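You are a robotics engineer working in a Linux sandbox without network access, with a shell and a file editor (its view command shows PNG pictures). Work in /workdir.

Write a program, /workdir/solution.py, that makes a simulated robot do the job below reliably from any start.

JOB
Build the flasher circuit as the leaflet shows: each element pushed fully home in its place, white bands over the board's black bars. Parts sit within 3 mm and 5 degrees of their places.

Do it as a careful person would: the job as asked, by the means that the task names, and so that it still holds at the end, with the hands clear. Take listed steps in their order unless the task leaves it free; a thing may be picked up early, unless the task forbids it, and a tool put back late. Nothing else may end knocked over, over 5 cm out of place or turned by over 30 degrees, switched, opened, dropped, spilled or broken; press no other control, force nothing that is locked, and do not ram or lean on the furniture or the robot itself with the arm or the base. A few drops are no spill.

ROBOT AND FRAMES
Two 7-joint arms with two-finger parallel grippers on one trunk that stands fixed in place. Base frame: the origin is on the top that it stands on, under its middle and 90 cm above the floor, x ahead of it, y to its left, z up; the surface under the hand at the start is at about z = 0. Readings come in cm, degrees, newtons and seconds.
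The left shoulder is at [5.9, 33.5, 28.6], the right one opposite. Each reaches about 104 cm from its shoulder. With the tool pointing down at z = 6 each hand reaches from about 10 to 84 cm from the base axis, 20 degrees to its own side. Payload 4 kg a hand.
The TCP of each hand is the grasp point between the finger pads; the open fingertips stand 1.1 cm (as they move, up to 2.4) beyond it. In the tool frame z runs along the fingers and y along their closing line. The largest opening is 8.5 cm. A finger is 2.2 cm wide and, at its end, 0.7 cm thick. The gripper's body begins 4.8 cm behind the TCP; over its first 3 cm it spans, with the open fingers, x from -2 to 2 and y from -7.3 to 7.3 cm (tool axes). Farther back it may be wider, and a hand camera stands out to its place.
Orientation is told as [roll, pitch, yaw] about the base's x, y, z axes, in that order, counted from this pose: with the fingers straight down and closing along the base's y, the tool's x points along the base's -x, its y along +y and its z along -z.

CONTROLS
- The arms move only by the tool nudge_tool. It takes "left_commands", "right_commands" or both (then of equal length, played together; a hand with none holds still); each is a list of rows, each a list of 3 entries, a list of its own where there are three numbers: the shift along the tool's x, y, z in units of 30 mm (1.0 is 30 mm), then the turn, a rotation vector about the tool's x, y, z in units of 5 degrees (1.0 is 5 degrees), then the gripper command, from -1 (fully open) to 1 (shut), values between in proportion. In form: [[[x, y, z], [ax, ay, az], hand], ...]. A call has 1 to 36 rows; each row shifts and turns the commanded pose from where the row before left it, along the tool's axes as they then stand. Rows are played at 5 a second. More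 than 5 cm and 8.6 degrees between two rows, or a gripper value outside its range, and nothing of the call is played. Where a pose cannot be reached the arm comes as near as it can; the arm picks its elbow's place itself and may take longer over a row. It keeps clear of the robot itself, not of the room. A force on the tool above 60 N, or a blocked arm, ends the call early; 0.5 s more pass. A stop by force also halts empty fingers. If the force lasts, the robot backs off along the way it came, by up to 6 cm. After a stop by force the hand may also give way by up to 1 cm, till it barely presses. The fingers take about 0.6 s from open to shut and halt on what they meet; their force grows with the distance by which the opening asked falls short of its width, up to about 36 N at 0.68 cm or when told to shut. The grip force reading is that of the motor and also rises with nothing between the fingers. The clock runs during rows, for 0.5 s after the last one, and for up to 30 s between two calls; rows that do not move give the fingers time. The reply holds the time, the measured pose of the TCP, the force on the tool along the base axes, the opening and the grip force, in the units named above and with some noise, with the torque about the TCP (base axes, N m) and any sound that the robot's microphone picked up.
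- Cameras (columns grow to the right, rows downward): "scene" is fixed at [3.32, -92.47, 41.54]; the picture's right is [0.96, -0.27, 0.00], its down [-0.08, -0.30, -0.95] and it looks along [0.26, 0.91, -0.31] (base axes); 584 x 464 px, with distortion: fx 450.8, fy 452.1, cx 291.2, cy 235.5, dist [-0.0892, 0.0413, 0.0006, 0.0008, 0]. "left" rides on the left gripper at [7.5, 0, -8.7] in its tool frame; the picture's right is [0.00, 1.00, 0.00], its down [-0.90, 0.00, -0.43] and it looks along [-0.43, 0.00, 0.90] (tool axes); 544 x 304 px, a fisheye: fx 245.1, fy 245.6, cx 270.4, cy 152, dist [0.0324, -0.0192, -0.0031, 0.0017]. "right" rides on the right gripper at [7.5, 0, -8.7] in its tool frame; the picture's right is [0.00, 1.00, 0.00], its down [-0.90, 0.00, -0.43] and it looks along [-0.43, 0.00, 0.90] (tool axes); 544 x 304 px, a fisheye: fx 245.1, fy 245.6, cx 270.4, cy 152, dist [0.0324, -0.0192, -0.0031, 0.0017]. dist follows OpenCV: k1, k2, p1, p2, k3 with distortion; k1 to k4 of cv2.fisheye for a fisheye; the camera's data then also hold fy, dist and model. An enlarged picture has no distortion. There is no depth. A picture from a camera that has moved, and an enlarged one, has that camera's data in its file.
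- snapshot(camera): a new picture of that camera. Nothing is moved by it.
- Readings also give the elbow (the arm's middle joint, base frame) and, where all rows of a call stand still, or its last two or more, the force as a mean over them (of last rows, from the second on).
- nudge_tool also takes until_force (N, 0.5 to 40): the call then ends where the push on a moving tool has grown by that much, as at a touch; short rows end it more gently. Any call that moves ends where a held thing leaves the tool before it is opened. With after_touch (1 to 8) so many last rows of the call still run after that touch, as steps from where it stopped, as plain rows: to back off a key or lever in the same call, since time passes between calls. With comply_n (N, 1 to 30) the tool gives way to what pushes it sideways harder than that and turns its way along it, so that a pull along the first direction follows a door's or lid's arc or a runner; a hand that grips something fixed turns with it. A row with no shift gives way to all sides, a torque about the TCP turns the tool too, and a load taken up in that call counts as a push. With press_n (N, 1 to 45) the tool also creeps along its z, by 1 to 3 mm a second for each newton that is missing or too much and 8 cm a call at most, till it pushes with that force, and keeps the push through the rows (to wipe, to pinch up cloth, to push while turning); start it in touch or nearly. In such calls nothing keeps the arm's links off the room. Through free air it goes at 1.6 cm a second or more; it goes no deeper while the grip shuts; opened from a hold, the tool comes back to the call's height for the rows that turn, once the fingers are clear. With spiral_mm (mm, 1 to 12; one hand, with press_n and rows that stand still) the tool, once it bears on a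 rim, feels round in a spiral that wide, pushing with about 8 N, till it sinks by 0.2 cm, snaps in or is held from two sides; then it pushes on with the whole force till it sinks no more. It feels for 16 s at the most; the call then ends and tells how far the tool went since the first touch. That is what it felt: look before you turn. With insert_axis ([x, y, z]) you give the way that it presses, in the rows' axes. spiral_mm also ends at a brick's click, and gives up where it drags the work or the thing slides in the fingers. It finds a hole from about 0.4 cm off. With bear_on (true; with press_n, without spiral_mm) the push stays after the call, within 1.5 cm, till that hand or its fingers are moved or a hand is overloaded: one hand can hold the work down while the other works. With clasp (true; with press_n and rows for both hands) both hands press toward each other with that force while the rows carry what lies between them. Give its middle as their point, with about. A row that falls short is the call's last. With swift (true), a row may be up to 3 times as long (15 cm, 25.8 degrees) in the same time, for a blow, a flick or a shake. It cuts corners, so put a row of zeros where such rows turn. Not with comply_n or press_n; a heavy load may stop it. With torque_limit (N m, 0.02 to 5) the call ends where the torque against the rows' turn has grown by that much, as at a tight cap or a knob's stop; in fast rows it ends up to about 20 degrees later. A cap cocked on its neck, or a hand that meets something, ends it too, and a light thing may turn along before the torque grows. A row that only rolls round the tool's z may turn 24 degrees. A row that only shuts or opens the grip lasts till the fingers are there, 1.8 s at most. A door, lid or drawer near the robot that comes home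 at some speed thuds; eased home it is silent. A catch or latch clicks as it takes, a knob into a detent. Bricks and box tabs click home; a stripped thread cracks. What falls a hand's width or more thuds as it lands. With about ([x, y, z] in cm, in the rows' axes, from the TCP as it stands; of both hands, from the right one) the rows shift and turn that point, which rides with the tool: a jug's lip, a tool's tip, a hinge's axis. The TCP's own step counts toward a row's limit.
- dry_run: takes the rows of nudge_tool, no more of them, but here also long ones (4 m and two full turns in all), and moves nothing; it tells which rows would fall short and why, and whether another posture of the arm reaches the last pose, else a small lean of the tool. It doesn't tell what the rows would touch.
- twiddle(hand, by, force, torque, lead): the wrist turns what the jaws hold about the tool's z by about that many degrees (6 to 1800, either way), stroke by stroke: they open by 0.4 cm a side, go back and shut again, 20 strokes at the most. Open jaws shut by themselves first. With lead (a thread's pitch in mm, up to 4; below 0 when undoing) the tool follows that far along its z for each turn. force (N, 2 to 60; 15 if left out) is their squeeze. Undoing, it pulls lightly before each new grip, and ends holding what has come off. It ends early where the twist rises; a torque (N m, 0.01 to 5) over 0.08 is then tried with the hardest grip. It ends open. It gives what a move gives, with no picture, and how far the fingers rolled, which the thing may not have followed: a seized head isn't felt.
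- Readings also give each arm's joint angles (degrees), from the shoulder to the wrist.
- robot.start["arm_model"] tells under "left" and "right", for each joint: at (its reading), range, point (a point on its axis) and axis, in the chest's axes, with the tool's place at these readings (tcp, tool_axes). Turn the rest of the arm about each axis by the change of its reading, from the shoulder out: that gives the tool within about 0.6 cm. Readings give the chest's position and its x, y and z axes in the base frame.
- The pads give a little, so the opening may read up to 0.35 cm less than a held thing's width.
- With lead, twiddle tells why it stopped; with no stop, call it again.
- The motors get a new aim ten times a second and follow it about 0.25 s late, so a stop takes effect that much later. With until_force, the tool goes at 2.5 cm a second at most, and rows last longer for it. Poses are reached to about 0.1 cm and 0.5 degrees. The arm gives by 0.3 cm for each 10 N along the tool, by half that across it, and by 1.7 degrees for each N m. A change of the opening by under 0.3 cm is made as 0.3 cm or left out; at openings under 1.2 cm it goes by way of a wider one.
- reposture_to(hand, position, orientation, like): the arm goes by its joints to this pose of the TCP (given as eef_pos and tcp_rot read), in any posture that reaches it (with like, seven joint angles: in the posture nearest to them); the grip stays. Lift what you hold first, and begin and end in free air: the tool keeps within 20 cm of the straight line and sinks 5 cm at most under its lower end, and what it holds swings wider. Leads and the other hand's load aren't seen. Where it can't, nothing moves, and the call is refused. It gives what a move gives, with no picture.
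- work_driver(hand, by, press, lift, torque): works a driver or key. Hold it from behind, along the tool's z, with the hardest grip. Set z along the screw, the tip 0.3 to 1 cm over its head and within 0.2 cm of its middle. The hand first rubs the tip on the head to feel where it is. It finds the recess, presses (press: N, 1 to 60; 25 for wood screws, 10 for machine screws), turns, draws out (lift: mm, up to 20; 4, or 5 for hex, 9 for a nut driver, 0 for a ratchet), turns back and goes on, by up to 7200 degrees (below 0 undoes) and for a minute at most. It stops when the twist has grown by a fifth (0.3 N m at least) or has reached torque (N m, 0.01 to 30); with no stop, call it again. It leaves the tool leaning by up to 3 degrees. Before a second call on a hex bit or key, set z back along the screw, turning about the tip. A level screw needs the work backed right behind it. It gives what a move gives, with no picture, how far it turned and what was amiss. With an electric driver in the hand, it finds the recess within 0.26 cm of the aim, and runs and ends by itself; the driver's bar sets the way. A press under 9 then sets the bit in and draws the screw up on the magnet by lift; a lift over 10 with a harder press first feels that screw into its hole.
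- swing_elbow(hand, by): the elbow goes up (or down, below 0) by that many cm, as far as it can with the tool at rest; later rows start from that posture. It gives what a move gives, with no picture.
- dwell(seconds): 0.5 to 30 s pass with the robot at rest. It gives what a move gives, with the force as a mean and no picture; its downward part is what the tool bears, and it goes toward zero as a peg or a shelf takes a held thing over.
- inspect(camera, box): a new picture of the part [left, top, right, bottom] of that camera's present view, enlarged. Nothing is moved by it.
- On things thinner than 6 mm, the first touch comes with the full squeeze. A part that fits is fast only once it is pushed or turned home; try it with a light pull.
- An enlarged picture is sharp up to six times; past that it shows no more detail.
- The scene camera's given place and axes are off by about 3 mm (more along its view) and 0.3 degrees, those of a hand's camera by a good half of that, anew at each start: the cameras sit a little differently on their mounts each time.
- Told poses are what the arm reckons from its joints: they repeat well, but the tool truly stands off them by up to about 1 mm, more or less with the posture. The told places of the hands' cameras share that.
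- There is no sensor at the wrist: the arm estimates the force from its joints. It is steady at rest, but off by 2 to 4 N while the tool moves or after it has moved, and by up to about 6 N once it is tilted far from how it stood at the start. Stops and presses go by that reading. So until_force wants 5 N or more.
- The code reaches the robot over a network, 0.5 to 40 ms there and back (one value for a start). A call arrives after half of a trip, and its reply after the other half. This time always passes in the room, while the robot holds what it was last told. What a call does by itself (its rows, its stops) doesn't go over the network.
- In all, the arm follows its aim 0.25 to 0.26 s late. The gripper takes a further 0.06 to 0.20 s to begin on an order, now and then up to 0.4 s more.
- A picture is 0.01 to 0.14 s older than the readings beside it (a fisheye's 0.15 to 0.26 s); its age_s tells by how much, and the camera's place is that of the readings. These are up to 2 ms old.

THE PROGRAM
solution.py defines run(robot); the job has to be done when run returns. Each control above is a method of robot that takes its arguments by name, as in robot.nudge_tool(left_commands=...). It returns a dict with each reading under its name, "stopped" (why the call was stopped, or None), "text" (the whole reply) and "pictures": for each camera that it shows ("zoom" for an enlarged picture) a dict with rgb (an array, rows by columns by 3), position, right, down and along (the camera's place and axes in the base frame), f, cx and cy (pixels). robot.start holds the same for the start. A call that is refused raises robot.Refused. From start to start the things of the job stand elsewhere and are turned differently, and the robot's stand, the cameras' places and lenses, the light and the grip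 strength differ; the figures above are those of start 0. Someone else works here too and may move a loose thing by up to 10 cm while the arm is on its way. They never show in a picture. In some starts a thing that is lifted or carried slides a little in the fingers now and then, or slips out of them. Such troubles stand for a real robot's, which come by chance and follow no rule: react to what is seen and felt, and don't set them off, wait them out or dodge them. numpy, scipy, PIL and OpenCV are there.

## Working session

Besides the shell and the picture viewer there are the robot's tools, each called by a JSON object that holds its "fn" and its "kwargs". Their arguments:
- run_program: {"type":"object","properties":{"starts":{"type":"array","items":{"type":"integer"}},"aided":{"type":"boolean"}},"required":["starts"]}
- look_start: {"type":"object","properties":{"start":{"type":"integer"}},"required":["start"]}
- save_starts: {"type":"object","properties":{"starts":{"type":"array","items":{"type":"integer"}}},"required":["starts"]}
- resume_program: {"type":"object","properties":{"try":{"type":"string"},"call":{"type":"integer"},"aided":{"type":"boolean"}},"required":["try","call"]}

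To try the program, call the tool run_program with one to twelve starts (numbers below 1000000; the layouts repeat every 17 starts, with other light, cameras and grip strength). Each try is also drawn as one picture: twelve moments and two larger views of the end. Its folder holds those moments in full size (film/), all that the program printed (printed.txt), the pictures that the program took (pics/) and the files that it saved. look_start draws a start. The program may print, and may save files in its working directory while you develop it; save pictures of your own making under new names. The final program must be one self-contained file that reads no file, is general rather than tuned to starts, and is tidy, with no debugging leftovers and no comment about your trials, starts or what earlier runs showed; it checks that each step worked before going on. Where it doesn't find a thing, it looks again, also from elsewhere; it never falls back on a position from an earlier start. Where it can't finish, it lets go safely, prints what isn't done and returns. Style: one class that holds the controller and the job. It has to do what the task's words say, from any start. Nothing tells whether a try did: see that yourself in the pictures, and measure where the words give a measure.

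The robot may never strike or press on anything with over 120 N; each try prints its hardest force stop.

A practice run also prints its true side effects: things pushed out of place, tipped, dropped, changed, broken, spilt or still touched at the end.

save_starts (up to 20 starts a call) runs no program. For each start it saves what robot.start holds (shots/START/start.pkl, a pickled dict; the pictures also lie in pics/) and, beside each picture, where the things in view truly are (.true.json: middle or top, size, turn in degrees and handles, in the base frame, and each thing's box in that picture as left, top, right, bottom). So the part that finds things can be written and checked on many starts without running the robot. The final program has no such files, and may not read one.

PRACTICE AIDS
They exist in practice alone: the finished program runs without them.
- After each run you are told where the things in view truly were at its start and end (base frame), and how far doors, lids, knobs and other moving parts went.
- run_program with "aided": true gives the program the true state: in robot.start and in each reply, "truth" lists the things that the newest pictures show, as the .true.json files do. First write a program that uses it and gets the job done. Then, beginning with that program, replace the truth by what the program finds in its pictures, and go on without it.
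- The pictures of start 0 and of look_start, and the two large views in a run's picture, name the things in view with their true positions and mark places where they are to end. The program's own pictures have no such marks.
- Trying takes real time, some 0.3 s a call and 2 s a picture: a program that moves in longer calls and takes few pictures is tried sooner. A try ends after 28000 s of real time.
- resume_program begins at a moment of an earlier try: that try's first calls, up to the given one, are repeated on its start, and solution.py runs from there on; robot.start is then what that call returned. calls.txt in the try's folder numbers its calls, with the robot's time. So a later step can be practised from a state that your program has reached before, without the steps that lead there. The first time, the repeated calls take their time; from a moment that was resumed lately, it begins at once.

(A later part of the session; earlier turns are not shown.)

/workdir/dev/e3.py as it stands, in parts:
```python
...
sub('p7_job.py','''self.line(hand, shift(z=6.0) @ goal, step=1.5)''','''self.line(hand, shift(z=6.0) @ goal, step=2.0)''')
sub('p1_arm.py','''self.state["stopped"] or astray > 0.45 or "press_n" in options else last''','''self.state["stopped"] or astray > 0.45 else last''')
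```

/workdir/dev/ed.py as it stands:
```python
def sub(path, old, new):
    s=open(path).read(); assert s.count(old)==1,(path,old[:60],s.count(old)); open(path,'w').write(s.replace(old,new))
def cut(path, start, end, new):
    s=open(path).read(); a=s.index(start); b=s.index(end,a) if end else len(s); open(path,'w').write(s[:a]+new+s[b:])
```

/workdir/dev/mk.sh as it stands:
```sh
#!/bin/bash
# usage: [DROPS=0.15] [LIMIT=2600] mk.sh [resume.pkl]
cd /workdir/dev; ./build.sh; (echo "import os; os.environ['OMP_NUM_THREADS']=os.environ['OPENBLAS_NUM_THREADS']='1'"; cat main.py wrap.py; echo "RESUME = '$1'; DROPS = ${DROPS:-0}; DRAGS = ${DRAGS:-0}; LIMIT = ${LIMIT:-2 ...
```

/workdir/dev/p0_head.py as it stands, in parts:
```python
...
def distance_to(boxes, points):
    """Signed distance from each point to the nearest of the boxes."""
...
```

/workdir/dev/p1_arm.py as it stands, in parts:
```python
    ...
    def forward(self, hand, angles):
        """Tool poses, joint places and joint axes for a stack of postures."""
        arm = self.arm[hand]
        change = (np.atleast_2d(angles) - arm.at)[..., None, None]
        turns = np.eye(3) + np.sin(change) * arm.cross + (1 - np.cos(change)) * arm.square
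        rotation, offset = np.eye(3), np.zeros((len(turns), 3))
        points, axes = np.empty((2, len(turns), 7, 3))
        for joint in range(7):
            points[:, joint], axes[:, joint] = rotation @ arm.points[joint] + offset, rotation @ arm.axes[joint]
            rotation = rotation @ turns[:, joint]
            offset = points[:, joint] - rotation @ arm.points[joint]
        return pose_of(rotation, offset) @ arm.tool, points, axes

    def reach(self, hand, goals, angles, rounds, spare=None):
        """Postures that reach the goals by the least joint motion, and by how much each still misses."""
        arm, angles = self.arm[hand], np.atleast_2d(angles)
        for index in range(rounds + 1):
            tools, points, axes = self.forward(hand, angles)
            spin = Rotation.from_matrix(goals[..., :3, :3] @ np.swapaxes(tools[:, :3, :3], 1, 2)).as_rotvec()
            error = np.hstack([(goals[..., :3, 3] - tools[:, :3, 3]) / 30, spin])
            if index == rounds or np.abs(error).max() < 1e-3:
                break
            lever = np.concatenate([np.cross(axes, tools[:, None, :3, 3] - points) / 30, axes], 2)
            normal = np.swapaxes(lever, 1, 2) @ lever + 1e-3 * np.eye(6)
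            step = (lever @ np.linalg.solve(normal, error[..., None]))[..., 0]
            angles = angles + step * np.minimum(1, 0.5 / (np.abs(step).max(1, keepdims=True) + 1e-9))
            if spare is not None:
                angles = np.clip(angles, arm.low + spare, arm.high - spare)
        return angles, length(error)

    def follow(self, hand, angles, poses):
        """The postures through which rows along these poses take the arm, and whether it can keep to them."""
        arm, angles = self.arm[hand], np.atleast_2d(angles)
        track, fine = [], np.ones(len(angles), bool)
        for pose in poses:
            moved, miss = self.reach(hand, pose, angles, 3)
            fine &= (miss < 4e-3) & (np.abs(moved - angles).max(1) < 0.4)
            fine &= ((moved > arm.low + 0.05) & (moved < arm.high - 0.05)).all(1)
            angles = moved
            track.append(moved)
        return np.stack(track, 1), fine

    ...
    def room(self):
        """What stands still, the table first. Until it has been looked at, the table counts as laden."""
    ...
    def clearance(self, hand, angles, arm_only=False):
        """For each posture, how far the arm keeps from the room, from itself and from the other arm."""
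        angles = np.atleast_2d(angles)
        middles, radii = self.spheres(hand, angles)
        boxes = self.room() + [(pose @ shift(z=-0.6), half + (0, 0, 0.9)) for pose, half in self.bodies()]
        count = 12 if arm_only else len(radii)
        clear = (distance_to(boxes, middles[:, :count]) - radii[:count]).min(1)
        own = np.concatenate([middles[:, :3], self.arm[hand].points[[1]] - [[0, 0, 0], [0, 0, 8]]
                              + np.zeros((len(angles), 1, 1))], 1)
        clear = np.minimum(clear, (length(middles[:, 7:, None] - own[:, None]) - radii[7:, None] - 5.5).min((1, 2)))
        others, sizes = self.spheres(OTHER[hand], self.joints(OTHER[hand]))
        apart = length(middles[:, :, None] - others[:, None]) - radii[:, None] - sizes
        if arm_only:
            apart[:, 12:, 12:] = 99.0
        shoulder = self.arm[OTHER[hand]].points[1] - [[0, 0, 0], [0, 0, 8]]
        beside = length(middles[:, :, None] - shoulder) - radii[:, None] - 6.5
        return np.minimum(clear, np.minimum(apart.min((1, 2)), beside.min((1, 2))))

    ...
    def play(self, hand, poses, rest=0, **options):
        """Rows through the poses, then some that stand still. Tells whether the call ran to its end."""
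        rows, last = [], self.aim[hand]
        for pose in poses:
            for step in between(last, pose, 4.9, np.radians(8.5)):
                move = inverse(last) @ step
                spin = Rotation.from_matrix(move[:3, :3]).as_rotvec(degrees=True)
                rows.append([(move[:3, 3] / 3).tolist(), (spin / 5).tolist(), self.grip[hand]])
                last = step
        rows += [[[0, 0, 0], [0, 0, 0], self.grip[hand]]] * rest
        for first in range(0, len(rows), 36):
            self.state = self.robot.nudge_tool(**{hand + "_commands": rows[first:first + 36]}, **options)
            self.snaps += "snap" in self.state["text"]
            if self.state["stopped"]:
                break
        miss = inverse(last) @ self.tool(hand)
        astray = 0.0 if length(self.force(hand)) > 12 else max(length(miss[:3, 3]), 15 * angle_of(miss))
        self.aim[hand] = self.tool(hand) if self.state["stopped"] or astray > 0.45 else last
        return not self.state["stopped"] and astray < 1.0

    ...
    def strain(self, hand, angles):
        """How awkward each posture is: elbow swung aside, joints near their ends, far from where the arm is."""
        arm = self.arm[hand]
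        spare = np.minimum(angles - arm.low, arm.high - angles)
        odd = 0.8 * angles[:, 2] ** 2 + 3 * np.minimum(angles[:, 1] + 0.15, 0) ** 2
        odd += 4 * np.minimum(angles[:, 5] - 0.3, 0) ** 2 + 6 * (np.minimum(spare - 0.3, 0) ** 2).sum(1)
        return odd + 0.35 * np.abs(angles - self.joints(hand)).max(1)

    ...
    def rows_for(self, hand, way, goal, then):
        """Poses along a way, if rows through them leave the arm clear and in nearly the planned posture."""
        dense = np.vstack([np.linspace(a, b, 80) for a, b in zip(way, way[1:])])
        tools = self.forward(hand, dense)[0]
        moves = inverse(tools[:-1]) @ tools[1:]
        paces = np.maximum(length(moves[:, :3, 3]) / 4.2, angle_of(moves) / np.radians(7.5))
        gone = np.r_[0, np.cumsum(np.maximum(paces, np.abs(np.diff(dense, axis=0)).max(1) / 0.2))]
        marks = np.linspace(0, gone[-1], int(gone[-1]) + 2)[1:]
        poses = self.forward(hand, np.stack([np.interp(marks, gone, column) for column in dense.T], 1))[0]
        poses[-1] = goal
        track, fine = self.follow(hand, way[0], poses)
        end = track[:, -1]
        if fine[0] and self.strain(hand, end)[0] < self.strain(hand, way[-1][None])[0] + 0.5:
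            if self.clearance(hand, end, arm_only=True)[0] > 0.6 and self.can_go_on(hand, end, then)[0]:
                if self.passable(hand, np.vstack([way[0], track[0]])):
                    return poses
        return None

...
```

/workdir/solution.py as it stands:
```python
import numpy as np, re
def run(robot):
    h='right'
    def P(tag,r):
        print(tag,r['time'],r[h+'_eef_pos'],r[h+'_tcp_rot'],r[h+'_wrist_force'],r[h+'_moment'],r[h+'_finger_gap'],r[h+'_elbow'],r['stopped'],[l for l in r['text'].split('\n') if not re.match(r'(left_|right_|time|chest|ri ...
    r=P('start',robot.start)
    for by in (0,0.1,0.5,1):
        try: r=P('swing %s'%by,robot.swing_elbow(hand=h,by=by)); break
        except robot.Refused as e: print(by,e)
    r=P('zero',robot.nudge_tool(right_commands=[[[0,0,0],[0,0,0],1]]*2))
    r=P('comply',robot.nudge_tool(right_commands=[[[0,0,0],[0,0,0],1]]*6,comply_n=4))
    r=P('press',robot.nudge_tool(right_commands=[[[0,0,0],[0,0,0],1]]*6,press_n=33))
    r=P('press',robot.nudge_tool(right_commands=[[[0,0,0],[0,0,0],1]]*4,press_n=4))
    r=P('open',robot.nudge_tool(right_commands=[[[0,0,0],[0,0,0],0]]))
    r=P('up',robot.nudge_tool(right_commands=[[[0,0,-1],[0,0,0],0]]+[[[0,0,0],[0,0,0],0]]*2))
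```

```bash
cd /workdir/dev; cat > e4.py <<'E'
from ed import *
sub('p1_arm.py','''        """For each posture, how far the arm keeps from the room, from itself and from the other arm."""''',
'''        """For each posture, how far the arm keeps from the room, from itself and from the other arm.

        With the wrist's roll near its end the arm may swing its elbow, which is then given more room.
        """''')
sub('p1_arm.py','''        clear = (distance_to(boxes, middles[:, :count]) - radii[:count]).min(1)
''','''        swing = 18 * np.maximum(0.3 - self.spare(hand, angles)[:, 6:], 0) * (np.abs(np.arange(count) - 3) < 3)
        clear = (distance_to(boxes, middles[:, :count]) - radii[:count] - swing).min(1)
''')
sub('p1_arm.py','''    def follow(self, hand, angles, poses):''','''    def spare(self, hand, angles):
        """How far each joint is from the nearer of its ends."""
        return np.minimum(angles - self.arm[hand].low, self.arm[hand].high - angles)

    def follow(self, hand, angles, poses):''')
sub('p1_arm.py','''        arm, angles = self.arm[hand], np.atleast_2d(angles)
        track, fine = [], np.ones(len(angles), bool)
''','''        angles = np.atleast_2d(angles)
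        track, fine = [], np.ones(len(angles), bool)
''')
sub('p1_arm.py','''            fine &= (miss < 4e-3) & (np.abs(moved - angles).max(1) < 0.4)
            fine &= ((moved > arm.low + 0.05) & (moved < arm.high - 0.05)).all(1)
''','''            fine &= (miss < 4e-3) & (np.abs(moved - angles).max(1) < 0.4) & (self.spare(hand, moved).min(1) > 0.05)
''')
sub('p1_arm.py','''        arm = self.arm[hand]
        spare = np.minimum(angles - arm.low, arm.high - angles)
        odd = 0.8 * angles[:, 2] ** 2 + 3 * np.minimum(angles[:, 1] + 0.15, 0) ** 2
        odd += 4 * np.minimum(angles[:, 5] - 0.3, 0) ** 2 + 6 * (np.minimum(spare - 0.3, 0) ** 2).sum(1)
''','''        tight = np.minimum(self.spare(hand, angles) - (0.3, 0.3, 0.3, 0.3, 0.3, 0.3, 0.45), 0)
        odd = 0.8 * angles[:, 2] ** 2 + 3 * np.minimum(angles[:, 1] + 0.15, 0) ** 2
        odd += 4 * np.minimum(angles[:, 5] - 0.3, 0) ** 2 + 6 * (tight ** 2).sum(1)
''')
sub('p1_arm.py','''        end = track[:, -1]
        if fine[0] and self.strain(hand, end)[0] < self.strain(hand, way[-1][None])[0] + 0.5:
''','''        end, steady = track[:, -1], fine[0] and self.spare(hand, track[0])[:, ::2].min() > 0.33
        if steady and self.strain(hand, end)[0] < self.strain(hand, way[-1][None])[0] + 0.5:
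''')
sub('p1_arm.py','''                if self.state["stopped"]:
                    self.back_off''','''                if self.state["stopped"] or "leant" in self.state["text"]:
                    self.back_off''')
E
python e4.py; DROPS=0.03 LIMIT=2800 ./mk.sh
```

```text
(no output)
```

{"fn": "run_program", "kwargs": {"starts": [35,39,65,52,56,68,70,71,72,73,76,77], "aided": true}}

```text
start 35: the program ran to its end; ended at 1300 s after 783 calls; force stops 0; side effects: none; picture: runs/019_start35/film.png
truly, at the start (base frame, cm): plug-in transistor middle [57.7, 22.1, 2.0], turned -31.0 degrees; plug-in transistor middle [46.0, -33.4, 2.5], turned 4.0 degrees; plug-in capacitor middle [28.4, 31.7, 0.9], turned -154.0 degrees; plug-in capacitor middle [49.0, -19.3, 0.9], turned 104.0 degrees; yellow resistor middle [49.9, -7.9, 0.9], turned -52.0 degrees; yellow resistor middle [57.2, -36.6, 0.9], turned -165.0 degrees; blue resistor middle [15.6, -2.5, 0.9], turned -106.0 degrees; blue resistor middle [19.7, -9.7, 0.9], turned -2.0 degrees; red lamp module middle [14.4, 24.9, 0.9], turned 100.0 degrees; green lamp module middle [11.0, -14.7, 0.9], turned -52.0 degrees; bridging plug middle [20.7, -21.6, 0.9], turned -107.0 degrees; bridging plug middle [39.8, -33.9, 2.2], turned 4.0 degrees; bridging plug middle [15.4, 3.7, 0.9], turned 28.0 degrees; plug-in fuse middle [48.7, 27.7, 0.9], turned -89.0 degrees; plug-in diode middle [11.5, -22.4, 0.9], turned -84.0 degrees; plug-in switch middle [48.9, 0.9, 0.9], turned -6.0 degrees
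truly, at the end (base frame, cm): plug-in transistor middle [29.7, -18.7, 3.0], turned -90.0 degrees; plug-in transistor middle [29.7, 1.5, 3.0], turned -90.0 degrees; plug-in capacitor middle [33.9, -3.6, 3.0], turned -90.0 degrees; plug-in capacitor middle [33.9, -15.6, 3.0], turned 90.0 degrees; yellow resistor middle [36.7, -19.7, 3.0], turned 0.0 degrees; yellow resistor middle [36.7, 0.5, 3.0], turned 0.0 degrees; blue resistor middle [41.1, -7.4, 3.0], turned 180.0 degrees; blue resistor middle [41.1, -11.8, 3.0], turned 180.0 degrees; red lamp module middle [41.1, 0.5, 3.3], turned 180.0 degrees; green lamp module middle [41.1, -19.7, 3.3], turned 180.0 degrees; bridging plug middle [30.5, -11.8, 2.7], turned 180.0 degrees; bridging plug middle [30.5, -7.4, 2.7], turned 0.0 degrees; bridging plug middle [25.9, 4.3, 2.7], turned 90.0 degrees; plug-in fuse middle [32.3, 6.7, 3.0], turned 180.0 degrees; plug-in diode middle [36.7, 6.7, 3.0], turned 0.0 degrees; plug-in switch middle [41.1, 6.7, 3.0], turned 180.0 degrees

start 39: the program ran to its end; ended at 1419 s after 835 calls; force stops 0; side effects: none; picture: runs/019_start39/film.png
truly, at the start (base frame, cm): plug-in transistor middle [45.5, 34.3, 2.5], turned 0.0 degrees; plug-in transistor middle [56.3, -16.5, 2.0], turned 93.0 degrees; plug-in capacitor middle [39.5, 39.2, 0.9], turned 160.0 degrees; plug-in capacitor middle [29.6, -21.7, 0.9], turned -173.0 degrees; yellow resistor middle [11.7, 24.8, 0.9], turned 26.0 degrees; yellow resistor middle [48.7, 17.1, 0.9], turned 119.0 degrees; blue resistor middle [14.7, 31.3, 0.9], turned 85.0 degrees; blue resistor middle [50.7, 1.2, 0.9], turned -94.0 degrees; red lamp module middle [38.4, 47.2, 0.9], turned -136.0 degrees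; green lamp module middle [17.6, -20.3, 0.9], turned -74.0 degrees; bridging plug middle [16.4, 3.0, 0.9], turned -63.0 degrees; bridging plug middle [44.9, -22.2, 0.9], turned -172.0 degrees; bridging plug middle [32.3, 39.7, 0.9], turned -36.0 degrees; plug-in fuse middle [50.3, 23.9, 0.9], turned 174.0 degrees; plug-in diode middle [50.2, -4.4, 0.9], turned -81.0 degrees; plug-in switch middle [56.9, 39.8, 0.9], turned 108.0 degrees
truly, at the end (base frame, cm): plug-in transistor middle [29.7, 16.5, 3.0], turned -90.0 degrees; plug-in transistor middle [29.7, -3.7, 3.0], turned -90.0 degrees; plug-in capacitor middle [33.9, -0.6, 3.0], turned 90.0 degrees; plug-in capacitor middle [33.9, 11.4, 3.0], turned -90.0 degrees; yellow resistor middle [36.7, -4.6, 3.0], turned 0.0 degrees; yellow resistor middle [36.7, 15.6, 3.0], turned 0.0 degrees; blue resistor middle [41.1, 7.6, 3.0], turned 0.0 degrees; blue resistor middle [41.1, 3.2, 3.0], turned -180.0 degrees; red lamp module middle [41.1, 15.6, 3.3], turned -180.0 degrees; green lamp module middle [41.1, -4.6, 3.3], turned -180.0 degrees; bridging plug middle [30.5, 3.2, 2.7], turned -180.0 degrees; bridging plug middle [30.5, 7.6, 2.7], turned -180.0 degrees; bridging plug middle [25.9, 19.3, 2.7], turned 90.0 degrees; plug-in fuse middle [32.3, 21.7, 3.0], turned 180.0 degrees; plug-in diode middle [36.7, 21.7, 3.0], turned 0.0 degrees; plug-in switch middle [41.1, 21.7, 3.0], turned -180.0 degrees

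start 65: the program ran to its end; ended at 1690 s after 985 calls; force stops 0; side effects: none; picture: runs/019_start65/film.png
truly, at the start (base frame, cm): plug-in transistor middle [19.6, 39.7, 2.0], turned 76.0 degrees; plug-in transistor middle [49.6, 13.8, 2.0], turned 128.0 degrees; plug-in capacitor middle [34.6, 49.9, 0.9], turned 172.0 degrees; plug-in capacitor middle [10.8, 12.0, 0.9], turned -108.0 degrees; yellow resistor middle [12.3, 23.1, 0.9], turned -124.0 degrees; yellow resistor middle [55.0, -13.2, 0.9], turned -68.0 degrees; blue resistor middle [48.8, 46.5, 0.9], turned -90.0 degrees; blue resistor middle [13.5, -9.0, 0.9], turned -160.0 degrees; red lamp module middle [48.9, 21.1, 0.9], turned -126.0 degrees; green lamp module middle [49.2, -2.5, 0.9], turned 50.0 degrees; bridging plug middle [41.1, -17.2, 0.9], turned -155.0 degrees; bridging plug middle [37.7, -3.8, 1.4], turned 0.0 degrees; bridging plug middle [19.4, 8.0, 0.9], turned 145.0 degrees; plug-in fuse middle [18.9, 26.8, 0.9], turned 75.0 degrees; plug-in diode middle [48.4, 4.1, 0.9], turned -89.0 degrees; plug-in switch middle [48.8, 30.0, 0.9], turned 82.0 degrees
truly, at the end (base frame, cm): plug-in transistor middle [29.7, 1.3, 3.0], turned -90.0 degrees; plug-in transistor middle [29.7, 21.5, 3.0], turned -90.0 degrees; plug-in capacitor middle [33.9, 16.4, 3.0], turned -90.0 degrees; plug-in capacitor middle [33.9, 4.4, 3.0], turned 90.0 degrees; yellow resistor middle [36.7, 0.3, 3.0], turned 0.0 degrees; yellow resistor middle [36.7, 20.5, 3.0], turned 180.0 degrees; blue resistor middle [41.1, 8.2, 3.0], turned 0.0 degrees; blue resistor middle [41.1, 12.6, 3.0], turned 0.0 degrees; red lamp module middle [41.1, 20.5, 3.3], turned 180.0 degrees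; green lamp module middle [41.1, 0.3, 3.3], turned 180.0 degrees; bridging plug middle [30.5, 12.6, 2.7], turned 0.0 degrees; bridging plug middle [25.9, 24.3, 2.7], turned 90.0 degrees; bridging plug middle [30.5, 8.2, 2.7], turned 0.0 degrees; plug-in fuse middle [32.3, 26.7, 3.0], turned 180.0 degrees; plug-in diode middle [36.7, 26.7, 3.0], turned 0.0 degrees; plug-in switch middle [41.1, 26.7, 3.0], turned 180.0 degrees

start 52: the program ran to its end; ended at 1423 s after 858 calls; force stops 0; side effects: none; picture: runs/019_start52/film.png
truly, at the start (base frame, cm): plug-in transistor middle [57.7, 22.1, 2.0], turned -31.0 degrees; plug-in transistor middle [46.0, -33.4, 2.5], turned 4.0 degrees; plug-in capacitor middle [28.4, 31.7, 0.9], turned -154.0 degrees; plug-in capacitor middle [49.0, -19.3, 0.9], turned 104.0 degrees; yellow resistor middle [49.9, -7.9, 0.9], turned -52.0 degrees; yellow resistor middle [57.2, -36.6, 0.9], turned -165.0 degrees; blue resistor middle [15.6, -2.5, 0.9], turned -106.0 degrees; blue resistor middle [19.7, -9.7, 0.9], turned -2.0 degrees; red lamp module middle [14.4, 24.9, 0.9], turned 100.0 degrees; green lamp module middle [11.0, -14.7, 0.9], turned -52.0 degrees; bridging plug middle [20.7, -21.6, 0.9], turned -107.0 degrees; bridging plug middle [39.8, -33.9, 2.2], turned 4.0 degrees; bridging plug middle [15.4, 3.7, 0.9], turned 28.0 degrees; plug-in fuse middle [48.7, 27.7, 0.9], turned -89.0 degrees; plug-in diode middle [11.5, -22.4, 0.9], turned -84.0 degrees; plug-in switch middle [48.9, 0.9, 0.9], turned -6.0 degrees
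truly, at the end (base frame, cm): plug-in transistor middle [29.7, -18.7, 3.0], turned -90.0 degrees; plug-in transistor middle [29.7, 1.5, 3.0], turned -90.0 degrees; plug-in capacitor middle [33.9, -15.6, 3.0], turned 90.0 degrees; plug-in capacitor middle [33.9, -3.6, 3.0], turned -90.0 degrees; yellow resistor middle [36.7, 0.5, 3.0], turned 0.0 degrees; yellow resistor middle [36.7, -19.7, 3.0], turned 0.0 degrees; blue resistor middle [41.1, -11.8, 3.0], turned 180.0 degrees; blue resistor middle [41.1, -7.4, 3.0], turned 180.0 degrees; red lamp module middle [41.1, 0.5, 3.3], turned 180.0 degrees; green lamp module middle [41.1, -19.7, 3.3], turned 180.0 degrees; bridging plug middle [25.9, 4.3, 2.7], turned 90.0 degrees; bridging plug middle [30.5, -7.4, 2.7], turned 0.0 degrees; bridging plug middle [30.5, -11.8, 2.7], turned 180.0 degrees; plug-in fuse middle [32.3, 6.7, 3.0], turned -180.0 degrees; plug-in diode middle [36.7, 6.7, 3.0], turned 0.0 degrees; plug-in switch middle [41.1, 6.7, 3.0], turned 180.0 degrees

start 56: the program ran to its end; ended at 1590 s after 925 calls; force stops 0; side effects: none; picture: runs/019_start56/film.png
truly, at the start (base frame, cm): plug-in transistor middle [45.5, 34.3, 2.5], turned 0.0 degrees; plug-in transistor middle [56.3, -16.6, 2.0], turned 93.0 degrees; plug-in capacitor middle [39.5, 39.1, 0.9], turned 160.0 degrees; plug-in capacitor middle [29.6, -21.7, 0.9], turned -173.0 degrees; yellow resistor middle [11.7, 24.8, 0.9], turned 26.0 degrees; yellow resistor middle [48.7, 17.1, 0.9], turned 119.0 degrees; blue resistor middle [14.7, 31.3, 0.9], turned 85.0 degrees; blue resistor middle [50.7, 1.1, 0.9], turned -94.0 degrees; red lamp module middle [38.5, 47.2, 0.9], turned -136.0 degrees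; green lamp module middle [17.6, -20.3, 0.9], turned -74.0 degrees; bridging plug middle [16.4, 3.0, 0.9], turned -63.0 degrees; bridging plug middle [44.9, -22.2, 0.9], turned -172.0 degrees; bridging plug middle [32.4, 39.7, 0.9], turned -36.0 degrees; plug-in fuse middle [50.3, 23.8, 0.9], turned 174.0 degrees; plug-in diode middle [50.2, -4.4, 0.9], turned -81.0 degrees; plug-in switch middle [57.0, 39.8, 0.9], turned 108.0 degrees
truly, at the end (base frame, cm): plug-in transistor middle [29.7, 16.5, 3.0], turned -90.0 degrees; plug-in transistor middle [29.7, -3.7, 3.0], turned -90.0 degrees; plug-in capacitor middle [33.9, -0.6, 3.0], turned 90.0 degrees; plug-in capacitor middle [33.9, 11.4, 3.0], turned -90.0 degrees; yellow resistor middle [36.7, -4.7, 3.0], turned 0.0 degrees; yellow resistor middle [36.7, 15.5, 3.0], turned 180.0 degrees; blue resistor middle [41.1, 7.6, 3.0], turned 0.0 degrees; blue resistor middle [41.1, 3.2, 3.0], turned 180.0 degrees; red lamp module middle [41.1, 15.5, 3.3], turned 180.0 degrees; green lamp module middle [41.1, -4.7, 3.3], turned 180.0 degrees; bridging plug middle [30.5, 3.2, 2.7], turned 0.0 degrees; bridging plug middle [30.5, 7.6, 2.7], turned 180.0 degrees; bridging plug middle [25.9, 19.3, 2.7], turned 90.0 degrees; plug-in fuse middle [32.3, 21.7, 3.0], turned -180.0 degrees; plug-in diode middle [36.7, 21.7, 3.0], turned 0.0 degrees; plug-in switch middle [41.1, 21.7, 3.0], turned 180.0 degrees

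start 68: the program ran to its end; ended at 1234 s after 734 calls; force stops 0; side effects: none; picture: runs/019_start68/film.png
truly, at the start (base frame, cm): plug-in transistor middle [42.3, 24.6, 2.0], turned -122.0 degrees; plug-in transistor middle [58.7, -33.3, 2.0], turned 161.0 degrees; plug-in capacitor middle [18.4, 28.4, 0.9], turned -51.0 degrees; plug-in capacitor middle [39.0, -36.5, 0.9], turned -82.0 degrees; yellow resistor middle [16.9, 7.2, 0.9], turned -44.0 degrees; yellow resistor middle [48.1, -37.6, 0.9], turned -136.0 degrees; blue resistor middle [54.8, 23.0, 0.9], turned 91.0 degrees; blue resistor middle [17.9, -12.7, 0.9], turned 60.0 degrees; red lamp module middle [16.5, -5.3, 0.9], turned 171.0 degrees; green lamp module middle [16.1, -21.2, 0.9], turned -131.0 degrees; bridging plug middle [24.0, -34.1, 2.2], turned 131.0 degrees; bridging plug middle [49.4, -8.0, 0.9], turned -38.0 degrees; bridging plug middle [9.6, 15.7, 0.9], turned 46.0 degrees; plug-in fuse middle [36.6, 28.3, 0.9], turned -96.0 degrees; plug-in diode middle [51.4, -26.2, 0.9], turned -79.0 degrees; plug-in switch middle [28.5, 30.7, 0.9], turned 22.0 degrees
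truly, at the end (base frame, cm): plug-in transistor middle [29.7, -18.7, 3.0], turned -90.0 degrees; plug-in transistor middle [29.7, 1.5, 3.0], turned -90.0 degrees; plug-in capacitor middle [33.9, -3.6, 3.0], turned -90.0 degrees; plug-in capacitor middle [33.9, -15.6, 3.0], turned 90.0 degrees; yellow resistor middle [36.7, 0.5, 3.0], turned -180.0 degrees; yellow resistor middle [36.7, -19.7, 3.0], turned 0.0 degrees; blue resistor middle [41.1, -11.8, 3.0], turned 0.0 degrees; blue resistor middle [41.1, -7.4, 3.0], turned -180.0 degrees; red lamp module middle [41.1, 0.5, 3.3], turned -180.0 degrees; green lamp module middle [41.1, -19.7, 3.3], turned -180.0 degrees; bridging plug middle [30.5, -7.4, 2.7], turned -180.0 degrees; bridging plug middle [25.9, 4.3, 2.7], turned 90.0 degrees; bridging plug middle [30.5, -11.8, 2.7], turned 0.0 degrees; plug-in fuse middle [32.3, 6.7, 3.0], turned 180.0 degrees; plug-in diode middle [36.7, 6.7, 3.0], turned 0.0 degrees; plug-in switch middle [41.1, 6.7, 3.0], turned 0.0 degrees

start 70: the program ran to its end; ended at 1281 s after 762 calls; force stops 0; side effects: none; picture: runs/019_start70/film.png
truly, at the start (base frame, cm): plug-in transistor middle [44.5, 27.1, 2.0], turned 15.0 degrees; plug-in transistor middle [55.1, -36.1, 2.0], turned -82.0 degrees; plug-in capacitor middle [31.4, 27.6, 0.9], turned 21.0 degrees; plug-in capacitor middle [17.0, -15.5, 0.9], turned 61.0 degrees; yellow resistor middle [49.7, 8.4, 0.9], turned -1.0 degrees; yellow resistor middle [9.1, -15.6, 0.9], turned 20.0 degrees; blue resistor middle [13.7, 27.1, 0.9], turned -121.0 degrees; blue resistor middle [18.6, -31.6, 0.9], turned 140.0 degrees; red lamp module middle [58.2, 21.3, 0.9], turned 125.0 degrees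; green lamp module middle [49.1, -5.3, 0.9], turned 103.0 degrees; bridging plug middle [17.8, -2.7, 0.9], turned -32.0 degrees; bridging plug middle [48.8, -11.4, 0.9], turned 86.0 degrees; bridging plug middle [11.0, 7.6, 0.9], turned -136.0 degrees; plug-in fuse middle [20.7, 7.5, 0.9], turned 115.0 degrees; plug-in diode middle [51.4, -27.0, 0.9], turned -45.0 degrees; plug-in switch middle [37.9, 27.7, 0.9], turned 129.0 degrees
truly, at the end (base frame, cm): plug-in transistor middle [29.7, -18.7, 3.0], turned -90.0 degrees; plug-in transistor middle [29.7, 1.5, 3.0], turned -90.0 degrees; plug-in capacitor middle [33.9, -3.6, 3.0], turned -90.0 degrees; plug-in capacitor middle [33.9, -15.6, 3.0], turned 90.0 degrees; yellow resistor middle [36.7, -19.6, 3.0], turned 0.0 degrees; yellow resistor middle [36.7, 0.6, 3.0], turned 180.0 degrees; blue resistor middle [41.1, -7.4, 3.0], turned 0.0 degrees; blue resistor middle [41.1, -11.8, 3.0], turned 0.0 degrees; red lamp module middle [41.1, 0.5, 3.3], turned 180.0 degrees; green lamp module middle [41.1, -19.7, 3.3], turned 180.0 degrees; bridging plug middle [30.5, -7.4, 2.7], turned 180.0 degrees; bridging plug middle [30.5, -11.8, 2.7], turned 0.0 degrees; bridging plug middle [25.9, 4.3, 2.7], turned 90.0 degrees; plug-in fuse middle [32.3, 6.7, 3.0], turned 180.0 degrees; plug-in diode middle [36.7, 6.7, 3.0], turned 0.0 degrees; plug-in switch middle [41.1, 6.7, 3.0], turned 180.0 degrees

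start 71: the program ran to its end; ended at 1327 s after 796 calls; force stops 0; side effects: none; picture: runs/019_start71/film.png
truly, at the start (base frame, cm): plug-in transistor middle [47.4, 32.2, 2.0], turned 75.0 degrees; plug-in transistor middle [17.6, -27.7, 2.0], turned -171.0 degrees; plug-in capacitor middle [44.2, 25.5, 0.9], turned 37.0 degrees; plug-in capacitor middle [33.1, -27.1, 2.5], turned 0.0 degrees; yellow resistor middle [15.0, 28.4, 0.9], turned 44.0 degrees; yellow resistor middle [18.4, -35.0, 0.9], turned 96.0 degrees; blue resistor middle [16.9, 0.4, 0.9], turned 104.0 degrees; blue resistor middle [53.3, -35.5, 0.9], turned 10.0 degrees; red lamp module middle [12.8, 15.8, 0.9], turned 38.0 degrees; green lamp module middle [42.9, -36.7, 0.9], turned 86.0 degrees; bridging plug middle [15.5, -19.5, 0.9], turned -72.0 degrees; bridging plug middle [34.2, -36.4, 0.9], turned -176.0 degrees; bridging plug middle [28.5, 27.4, 0.9], turned 168.0 degrees; plug-in fuse middle [39.1, 13.8, 2.5], turned 2.0 degrees; plug-in diode middle [17.2, -6.9, 0.9], turned -127.0 degrees; plug-in switch middle [45.3, 14.0, 2.5], turned 1.0 degrees
truly, at the end (base frame, cm): plug-in transistor middle [29.6, 1.5, 3.0], turned -90.0 degrees; plug-in transistor middle [29.7, -18.7, 3.0], turned -90.0 degrees; plug-in capacitor middle [33.8, -3.5, 3.0], turned -90.0 degrees; plug-in capacitor middle [33.9, -15.5, 3.0], turned 90.0 degrees; yellow resistor middle [36.7, -19.6, 3.0], turned 0.0 degrees; yellow resistor middle [36.6, 0.6, 3.0], turned 0.0 degrees; blue resistor middle [41.1, -11.7, 3.0], turned 0.0 degrees; blue resistor middle [41.0, -7.3, 3.0], turned 0.0 degrees; red lamp module middle [41.0, 0.6, 3.3], turned -180.0 degrees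; green lamp module middle [41.1, -19.6, 3.3], turned -180.0 degrees; bridging plug middle [25.8, 4.3, 2.7], turned 90.0 degrees; bridging plug middle [30.5, -7.4, 2.7], turned 0.0 degrees; bridging plug middle [30.5, -11.8, 2.7], turned 0.0 degrees; plug-in fuse middle [32.2, 6.8, 3.0], turned 0.0 degrees; plug-in diode middle [36.6, 6.8, 3.0], turned 0.0 degrees; plug-in switch middle [41.0, 6.8, 3.0], turned 0.0 degrees

start 72: the program ran to its end; ended at 1539 s after 887 calls; force stops 0; side effects: none; picture: runs/019_start72/film.png
truly, at the start (base frame, cm): plug-in transistor middle [20.8, 26.3, 2.0], turned 176.0 degrees; plug-in transistor middle [59.7, -36.8, 2.0], turned -93.0 degrees; plug-in capacitor middle [35.2, 29.0, 0.9], turned -42.0 degrees; plug-in capacitor middle [18.7, -24.9, 0.9], turned -105.0 degrees; yellow resistor middle [60.3, 22.4, 0.9], turned 152.0 degrees; yellow resistor middle [31.2, -36.6, 0.9], turned 82.0 degrees; blue resistor middle [13.1, 4.9, 0.9], turned 108.0 degrees; blue resistor middle [50.1, -21.1, 0.9], turned -148.0 degrees; red lamp module middle [18.2, -11.6, 0.9], turned -74.0 degrees; green lamp module middle [5.7, -19.7, 0.9], turned -33.0 degrees; bridging plug middle [38.0, -36.6, 0.9], turned -1.0 degrees; bridging plug middle [11.3, -10.9, 0.9], turned 101.0 degrees; bridging plug middle [17.6, 12.8, 0.9], turned -17.0 degrees; plug-in fuse middle [53.1, 25.2, 0.9], turned 31.0 degrees; plug-in diode middle [21.6, -30.8, 0.9], turned -168.0 degrees; plug-in switch middle [50.3, 1.5, 0.9], turned 121.0 degrees
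truly, at the end (base frame, cm): plug-in transistor middle [29.5, 1.5, 3.0], turned -90.0 degrees; plug-in transistor middle [29.5, -18.7, 3.0], turned -90.0 degrees; plug-in capacitor middle [33.7, -3.6, 3.0], turned -90.0 degrees; plug-in capacitor middle [33.7, -15.6, 3.0], turned 90.0 degrees; yellow resistor middle [36.5, -19.6, 3.0], turned 0.0 degrees; yellow resistor middle [36.5, 0.6, 3.0], turned 180.0 degrees; blue resistor middle [40.9, -11.8, 3.0], turned 0.0 degrees; blue resistor middle [40.9, -7.4, 3.0], turned 180.0 degrees; red lamp module middle [41.0, 0.5, 3.3], turned 180.0 degrees; green lamp module middle [40.9, -19.7, 3.3], turned 180.0 degrees; bridging plug middle [30.3, -11.8, 2.7], turned 180.0 degrees; bridging plug middle [30.3, -7.4, 2.7], turned 180.0 degrees; bridging plug middle [25.7, 4.3, 2.7], turned 90.0 degrees; plug-in fuse middle [32.1, 6.7, 3.0], turned 180.0 degrees; plug-in diode middle [36.5, 6.7, 3.0], turned 0.0 degrees; plug-in switch middle [41.0, 6.7, 3.0], turned 180.0 degrees

start 73: the program ran to its end; ended at 1428 s after 836 calls; force stops 0; side effects: none; picture: runs/019_start73/film.png
truly, at the start (base frame, cm): plug-in transistor middle [45.5, 34.3, 2.5], turned 0.0 degrees; plug-in transistor middle [56.3, -16.6, 2.0], turned 93.0 degrees; plug-in capacitor middle [39.5, 39.1, 0.9], turned 160.0 degrees; plug-in capacitor middle [29.6, -21.7, 0.9], turned -173.0 degrees; yellow resistor middle [11.7, 24.8, 0.9], turned 26.0 degrees; yellow resistor middle [48.7, 17.1, 0.9], turned 119.0 degrees; blue resistor middle [14.7, 31.3, 0.9], turned 85.0 degrees; blue resistor middle [50.7, 1.1, 0.9], turned -94.0 degrees; red lamp module middle [38.5, 47.2, 0.9], turned -136.0 degrees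; green lamp module middle [17.6, -20.3, 0.9], turned -74.0 degrees; bridging plug middle [16.4, 3.0, 0.9], turned -63.0 degrees; bridging plug middle [44.9, -22.2, 0.9], turned -172.0 degrees; bridging plug middle [32.4, 39.7, 0.9], turned -36.0 degrees; plug-in fuse middle [50.3, 23.8, 0.9], turned 174.0 degrees; plug-in diode middle [50.2, -4.4, 0.9], turned -81.0 degrees; plug-in switch middle [57.0, 39.8, 0.9], turned 108.0 degrees
truly, at the end (base frame, cm): plug-in transistor middle [29.7, 16.5, 3.0], turned -90.0 degrees; plug-in transistor middle [29.7, -3.7, 3.0], turned -90.0 degrees; plug-in capacitor middle [33.9, 11.4, 3.0], turned -90.0 degrees; plug-in capacitor middle [33.9, -0.6, 3.0], turned 90.0 degrees; yellow resistor middle [36.7, -4.7, 3.0], turned 0.0 degrees; yellow resistor middle [36.7, 15.5, 3.0], turned 180.0 degrees; blue resistor middle [41.1, 3.2, 3.0], turned 0.0 degrees; blue resistor middle [41.1, 7.6, 3.0], turned 180.0 degrees; red lamp module middle [41.1, 15.5, 3.3], turned 180.0 degrees; green lamp module middle [41.1, -4.7, 3.3], turned 180.0 degrees; bridging plug middle [30.5, 3.2, 2.7], turned 180.0 degrees; bridging plug middle [30.5, 7.6, 2.7], turned 180.0 degrees; bridging plug middle [25.9, 19.3, 2.7], turned 90.0 degrees; plug-in fuse middle [32.3, 21.7, 3.0], turned 180.0 degrees; plug-in diode middle [36.7, 21.7, 3.0], turned 0.0 degrees; plug-in switch middle [41.1, 21.7, 3.0], turned 180.0 degrees

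start 76: the program ran to its end; ended at 1333 s after 812 calls; force stops 0; side effects: none; picture: runs/019_start76/film.png
truly, at the start (base frame, cm): plug-in transistor middle [39.1, 50.3, 2.0], turned 166.0 degrees; plug-in transistor middle [43.6, -17.1, 1.9], turned -14.0 degrees; plug-in capacitor middle [48.4, 11.5, 0.9], turned -7.0 degrees; plug-in capacitor middle [58.6, -19.0, 0.9], turned 142.0 degrees; yellow resistor middle [54.9, 47.2, 0.9], turned -100.0 degrees; yellow resistor middle [48.9, -0.9, 0.9], turned 92.0 degrees; blue resistor middle [53.3, 40.5, 0.9], turned -33.0 degrees; blue resistor middle [11.9, -3.2, 0.9], turned -102.0 degrees; red lamp module middle [49.1, 22.3, 0.9], turned -94.0 degrees; green lamp module middle [34.5, -16.8, 0.9], turned -97.0 degrees; bridging plug middle [14.1, 11.0, 0.9], turned -159.0 degrees; bridging plug middle [11.7, -11.2, 0.9], turned 134.0 degrees; bridging plug middle [21.7, 34.3, 0.9], turned -82.0 degrees; plug-in fuse middle [15.5, 36.8, 0.9], turned -17.0 degrees; plug-in diode middle [39.3, -7.1, 2.5], turned 0.0 degrees; plug-in switch middle [32.7, 50.0, 0.9], turned 78.0 degrees
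truly, at the end (base frame, cm): plug-in transistor middle [29.7, 21.5, 3.0], turned -90.0 degrees; plug-in transistor middle [29.7, 1.3, 3.0], turned -90.0 degrees; plug-in capacitor middle [33.9, 4.4, 3.0], turned 90.0 degrees; plug-in capacitor middle [33.9, 16.4, 3.0], turned -90.0 degrees; yellow resistor middle [36.7, 20.5, 3.0], turned 0.0 degrees; yellow resistor middle [36.7, 0.3, 3.0], turned 180.0 degrees; blue resistor middle [41.1, 12.6, 3.0], turned 180.0 degrees; blue resistor middle [41.1, 8.2, 3.0], turned 180.0 degrees; red lamp module middle [41.1, 20.5, 3.3], turned 180.0 degrees; green lamp module middle [41.1, 0.3, 3.3], turned 180.0 degrees; bridging plug middle [25.9, 24.3, 2.7], turned 90.0 degrees; bridging plug middle [30.5, 8.2, 2.7], turned 180.0 degrees; bridging plug middle [30.5, 12.6, 2.7], turned 180.0 degrees; plug-in fuse middle [32.3, 26.7, 3.0], turned 180.0 degrees; plug-in diode middle [36.7, 26.7, 3.0], turned 0.0 degrees; plug-in switch middle [41.1, 26.7, 3.0], turned 180.0 degrees

start 77: the program ran to its end; ended at 1306 s after 774 calls; force stops 0; side effects: none; picture: runs/019_start77/film.png
truly, at the start (base frame, cm): plug-in transistor middle [51.5, 12.3, 1.8], turned 89.0 degrees; plug-in transistor middle [54.4, -33.3, 2.0], turned 96.0 degrees; plug-in capacitor middle [14.3, 3.9, 0.9], turned 66.0 degrees; plug-in capacitor middle [49.6, -20.3, 0.9], turned 62.0 degrees; yellow resistor middle [40.2, 30.0, 0.9], turned 33.0 degrees; yellow resistor middle [16.2, -10.9, 0.9], turned -83.0 degrees; blue resistor middle [21.0, 7.8, 0.9], turned -63.0 degrees; blue resistor middle [41.8, -37.0, 0.9], turned -166.0 degrees; red lamp module middle [56.7, 25.3, 0.9], turned 173.0 degrees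; green lamp module middle [17.9, -36.6, 0.9], turned 32.0 degrees; bridging plug middle [17.3, -27.4, 0.9], turned -61.0 degrees; bridging plug middle [15.0, -17.8, 0.9], turned -116.0 degrees; bridging plug middle [14.3, 24.1, 0.9], turned -144.0 degrees; plug-in fuse middle [18.2, -5.1, 0.9], turned -101.0 degrees; plug-in diode middle [49.1, -10.2, 0.9], turned 146.0 degrees; plug-in switch middle [27.7, 31.2, 0.9], turned 107.0 degrees
truly, at the end (base frame, cm): plug-in transistor middle [29.7, -18.7, 3.0], turned -90.0 degrees; plug-in transistor middle [29.7, 1.5, 3.0], turned -90.0 degrees; plug-in capacitor middle [33.9, -3.6, 3.0], turned -90.0 degrees; plug-in capacitor middle [33.9, -15.6, 3.0], turned 90.0 degrees; yellow resistor middle [36.7, 0.5, 3.0], turned 180.0 degrees; yellow resistor middle [36.7, -19.7, 3.0], turned 0.0 degrees; blue resistor middle [41.1, -11.8, 3.0], turned 0.0 degrees; blue resistor middle [41.1, -7.4, 3.0], turned 0.0 degrees; red lamp module middle [41.1, 0.5, 3.3], turned 180.0 degrees; green lamp module middle [41.1, -19.7, 3.3], turned 180.0 degrees; bridging plug middle [30.5, -11.8, 2.7], turned 180.0 degrees; bridging plug middle [25.9, 4.3, 2.7], turned 90.0 degrees; bridging plug middle [30.5, -7.4, 2.7], turned 0.0 degrees; plug-in fuse middle [32.3, 6.7, 3.0], turned 180.0 degrees; plug-in diode middle [36.7, 6.7, 3.0], turned 0.0 degrees; plug-in switch middle [41.1, 6.7, 3.0], turned 0.0 degrees
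```

```bash
cd /workdir/runs; cat > ../dev/sum.sh <<'E'
for s in $1_*; do L=$s/log.txt; echo "$s fills $(grep -c FILL $L) inj $(grep -c INJECT $L) slip $(grep -c 'left the tool' $L) nosnap $(grep -c 'plug_in True False' $L) plugF $(grep -c 'plug_in False' $L) feelF $(grep -c 'feel_in False' $L) spiral $(grep -c 'spiral h' $L) high $(grep -c 'judge high' $L) gone $(grep -c 'judge gone' $L) turned $(grep -c 'judge turned' $L) grabF $(grep -c 'grab False' $L) hoF $(grep -c 'hand_over False' $L) refF $(grep -c 'refresh False' $L) put $(grep -c put_down $L) over $(grep -c look_over $L) drag $(grep -c dragged $L) leant $(grep -c leant $L) rep $(grep -c ' rep ' $L) ref $(grep -c REFUSED $L) $(tail -1 $L | cut -c1-40) $(cat $s/printed.txt | head -2)"; done
E
bash ../dev/sum.sh 019; grep -h "judge high\|judge gone\|judge turned" 019_*/log.txt | cut -c1-110 | head -40
```

```text
019_start35 fills 19 inj 1 slip 0 nosnap 0 plugF 0 feelF 0 spiral 1 high 0 gone 2 turned 0 grabF 0 hoF 1 refF 0 put 2 over 0 drag 0 leant 0 rep 37 ref 0 @ 783 t1300 END cpu 51 
019_start39 fills 22 inj 0 slip 0 nosnap 0 plugF 0 feelF 0 spiral 1 high 0 gone 0 turned 0 grabF 1 hoF 0 refF 1 put 4 over 0 drag 0 leant 0 rep 43 ref 0 @ 835 t1419 END cpu 59 
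019_start52 fills 22 inj 2 slip 0 nosnap 0 plugF 1 feelF 0 spiral 0 high 2 gone 2 turned 0 grabF 1 hoF 1 refF 1 put 2 over 0 drag 0 leant 0 rep 40 ref 0 @ 858 t1422 END cpu 59 
019_start56 fills 25 inj 1 slip 0 nosnap 0 plugF 2 feelF 0 spiral 2 high 0 gone 0 turned 0 grabF 1 hoF 0 refF 1 put 6 over 0 drag 0 leant 0 rep 45 ref 0 @ 925 t1590 END cpu 65 
019_start65 fills 26 inj 4 slip 0 nosnap 0 plugF 2 feelF 0 spiral 1 high 0 gone 0 turned 0 grabF 0 hoF 2 refF 0 put 6 over 0 drag 0 leant 0 rep 54 ref 0 @ 985 t1690 END cpu 72 
019_start68 fills 17 inj 0 slip 0 nosnap 0 plugF 0 feelF 0 spiral 1 high 1 gone 1 turned 0 grabF 0 hoF 0 refF 0 put 1 over 0 drag 0 leant 0 rep 42 ref 0 @ 734 t1234 END cpu 50 
019_start70 fills 18 inj 0 slip 0 nosnap 0 plugF 0 feelF 0 spiral 0 high 1 gone 0 turned 0 grabF 0 hoF 0 refF 0 put 2 over 0 drag 0 leant 0 rep 45 ref 0 @ 762 t1281 END cpu 49 
019_start71 fills 20 inj 0 slip 0 nosnap 0 plugF 0 feelF 1 spiral 3 high 0 gone 1 turned 0 grabF 0 hoF 0 refF 0 put 4 over 0 drag 0 leant 0 rep 32 ref 1 @ 796 t1327 END cpu 55 
019_start72 fills 20 inj 1 slip 0 nosnap 0 plugF 2 feelF 4 spiral 6 high 0 gone 0 turned 0 grabF 0 hoF 0 refF 0 put 3 over 0 drag 0 leant 0 rep 45 ref 0 @ 887 t1539 END cpu 58 
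019_start73 fills 20 inj 0 slip 0 nosnap 0 plugF 0 feelF 0 spiral 4 high 0 gone 1 turned 0 grabF 0 hoF 0 refF 0 put 4 over 0 drag 0 leant 0 rep 50 ref 0 @ 836 t1428 END cpu 60 
019_start76 fills 20 inj 1 slip 0 nosnap 0 plugF 1 feelF 0 spiral 0 high 0 gone 0 turned 0 grabF 0 hoF 0 refF 0 put 3 over 0 drag 0 leant 0 rep 30 ref 0 @ 812 t1333 END cpu 60 
019_start77 fills 19 inj 1 slip 0 nosnap 0 plugF 0 feelF 0 spiral 4 high 1 gone 0 turned 0 grabF 1 hoF 0 refF 1 put 1 over 0 drag 0 leant 0 rep 29 ref 0 @ 774 t1306 END cpu 53 
@ 532 t879 judge gone m 0.57 h -0.03 turn 1.00 err [-0.01 -0.01  0.  ] tilt 0/0
@ 681 t1128 judge gone m 0.60 h -0.11 turn 1.00 err [ 0.01 -0.03  0.  ] tilt 0/0
@ 592 t980 judge gone m 0.60 h -0.04 turn 1.00 err [-0. -0. -0.] tilt 0/0
@ 744 t1236 judge gone m 0.60 h -0.17 turn 1.00 err [ 0.01 -0.01  0.  ] tilt 0/0
@ 845 t1401 judge high m 0.99 h 0.23 turn 1.00 err [0.   0.04 0.  ] tilt 0/0
@ 851 t1410 judge high m 0.99 h 0.24 turn 2.47 err [ 0.01 -0.01  0.  ] tilt 0/0
@ 502 t840 judge gone m 0.55 h -0.07 turn 1.00 err [-0.02 -0.04  0.  ] tilt 0/0
@ 720 t1206 judge high m 0.97 h 0.23 turn 1.00 err [0.03 0.04 0.  ] tilt 0/0
@ 748 t1257 judge high m 1.01 h 0.22 turn 1.00 err [-0.02 -0.01  0.  ] tilt 0/0
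@ 707 t1184 judge gone m 0.47 h 0.10 turn 1.00 err [ 0.09 -0.09  0.  ] tilt 0/0
@ 729 t1246 judge gone m 0.59 h -0.17 turn 1.00 err [ 0.11 -0.12  0.  ] tilt 0/1
@ 760 t1278 judge high m 1.02 h 0.29 turn 1.00 err [0.01 0.01 0.  ] tilt 0/0
```

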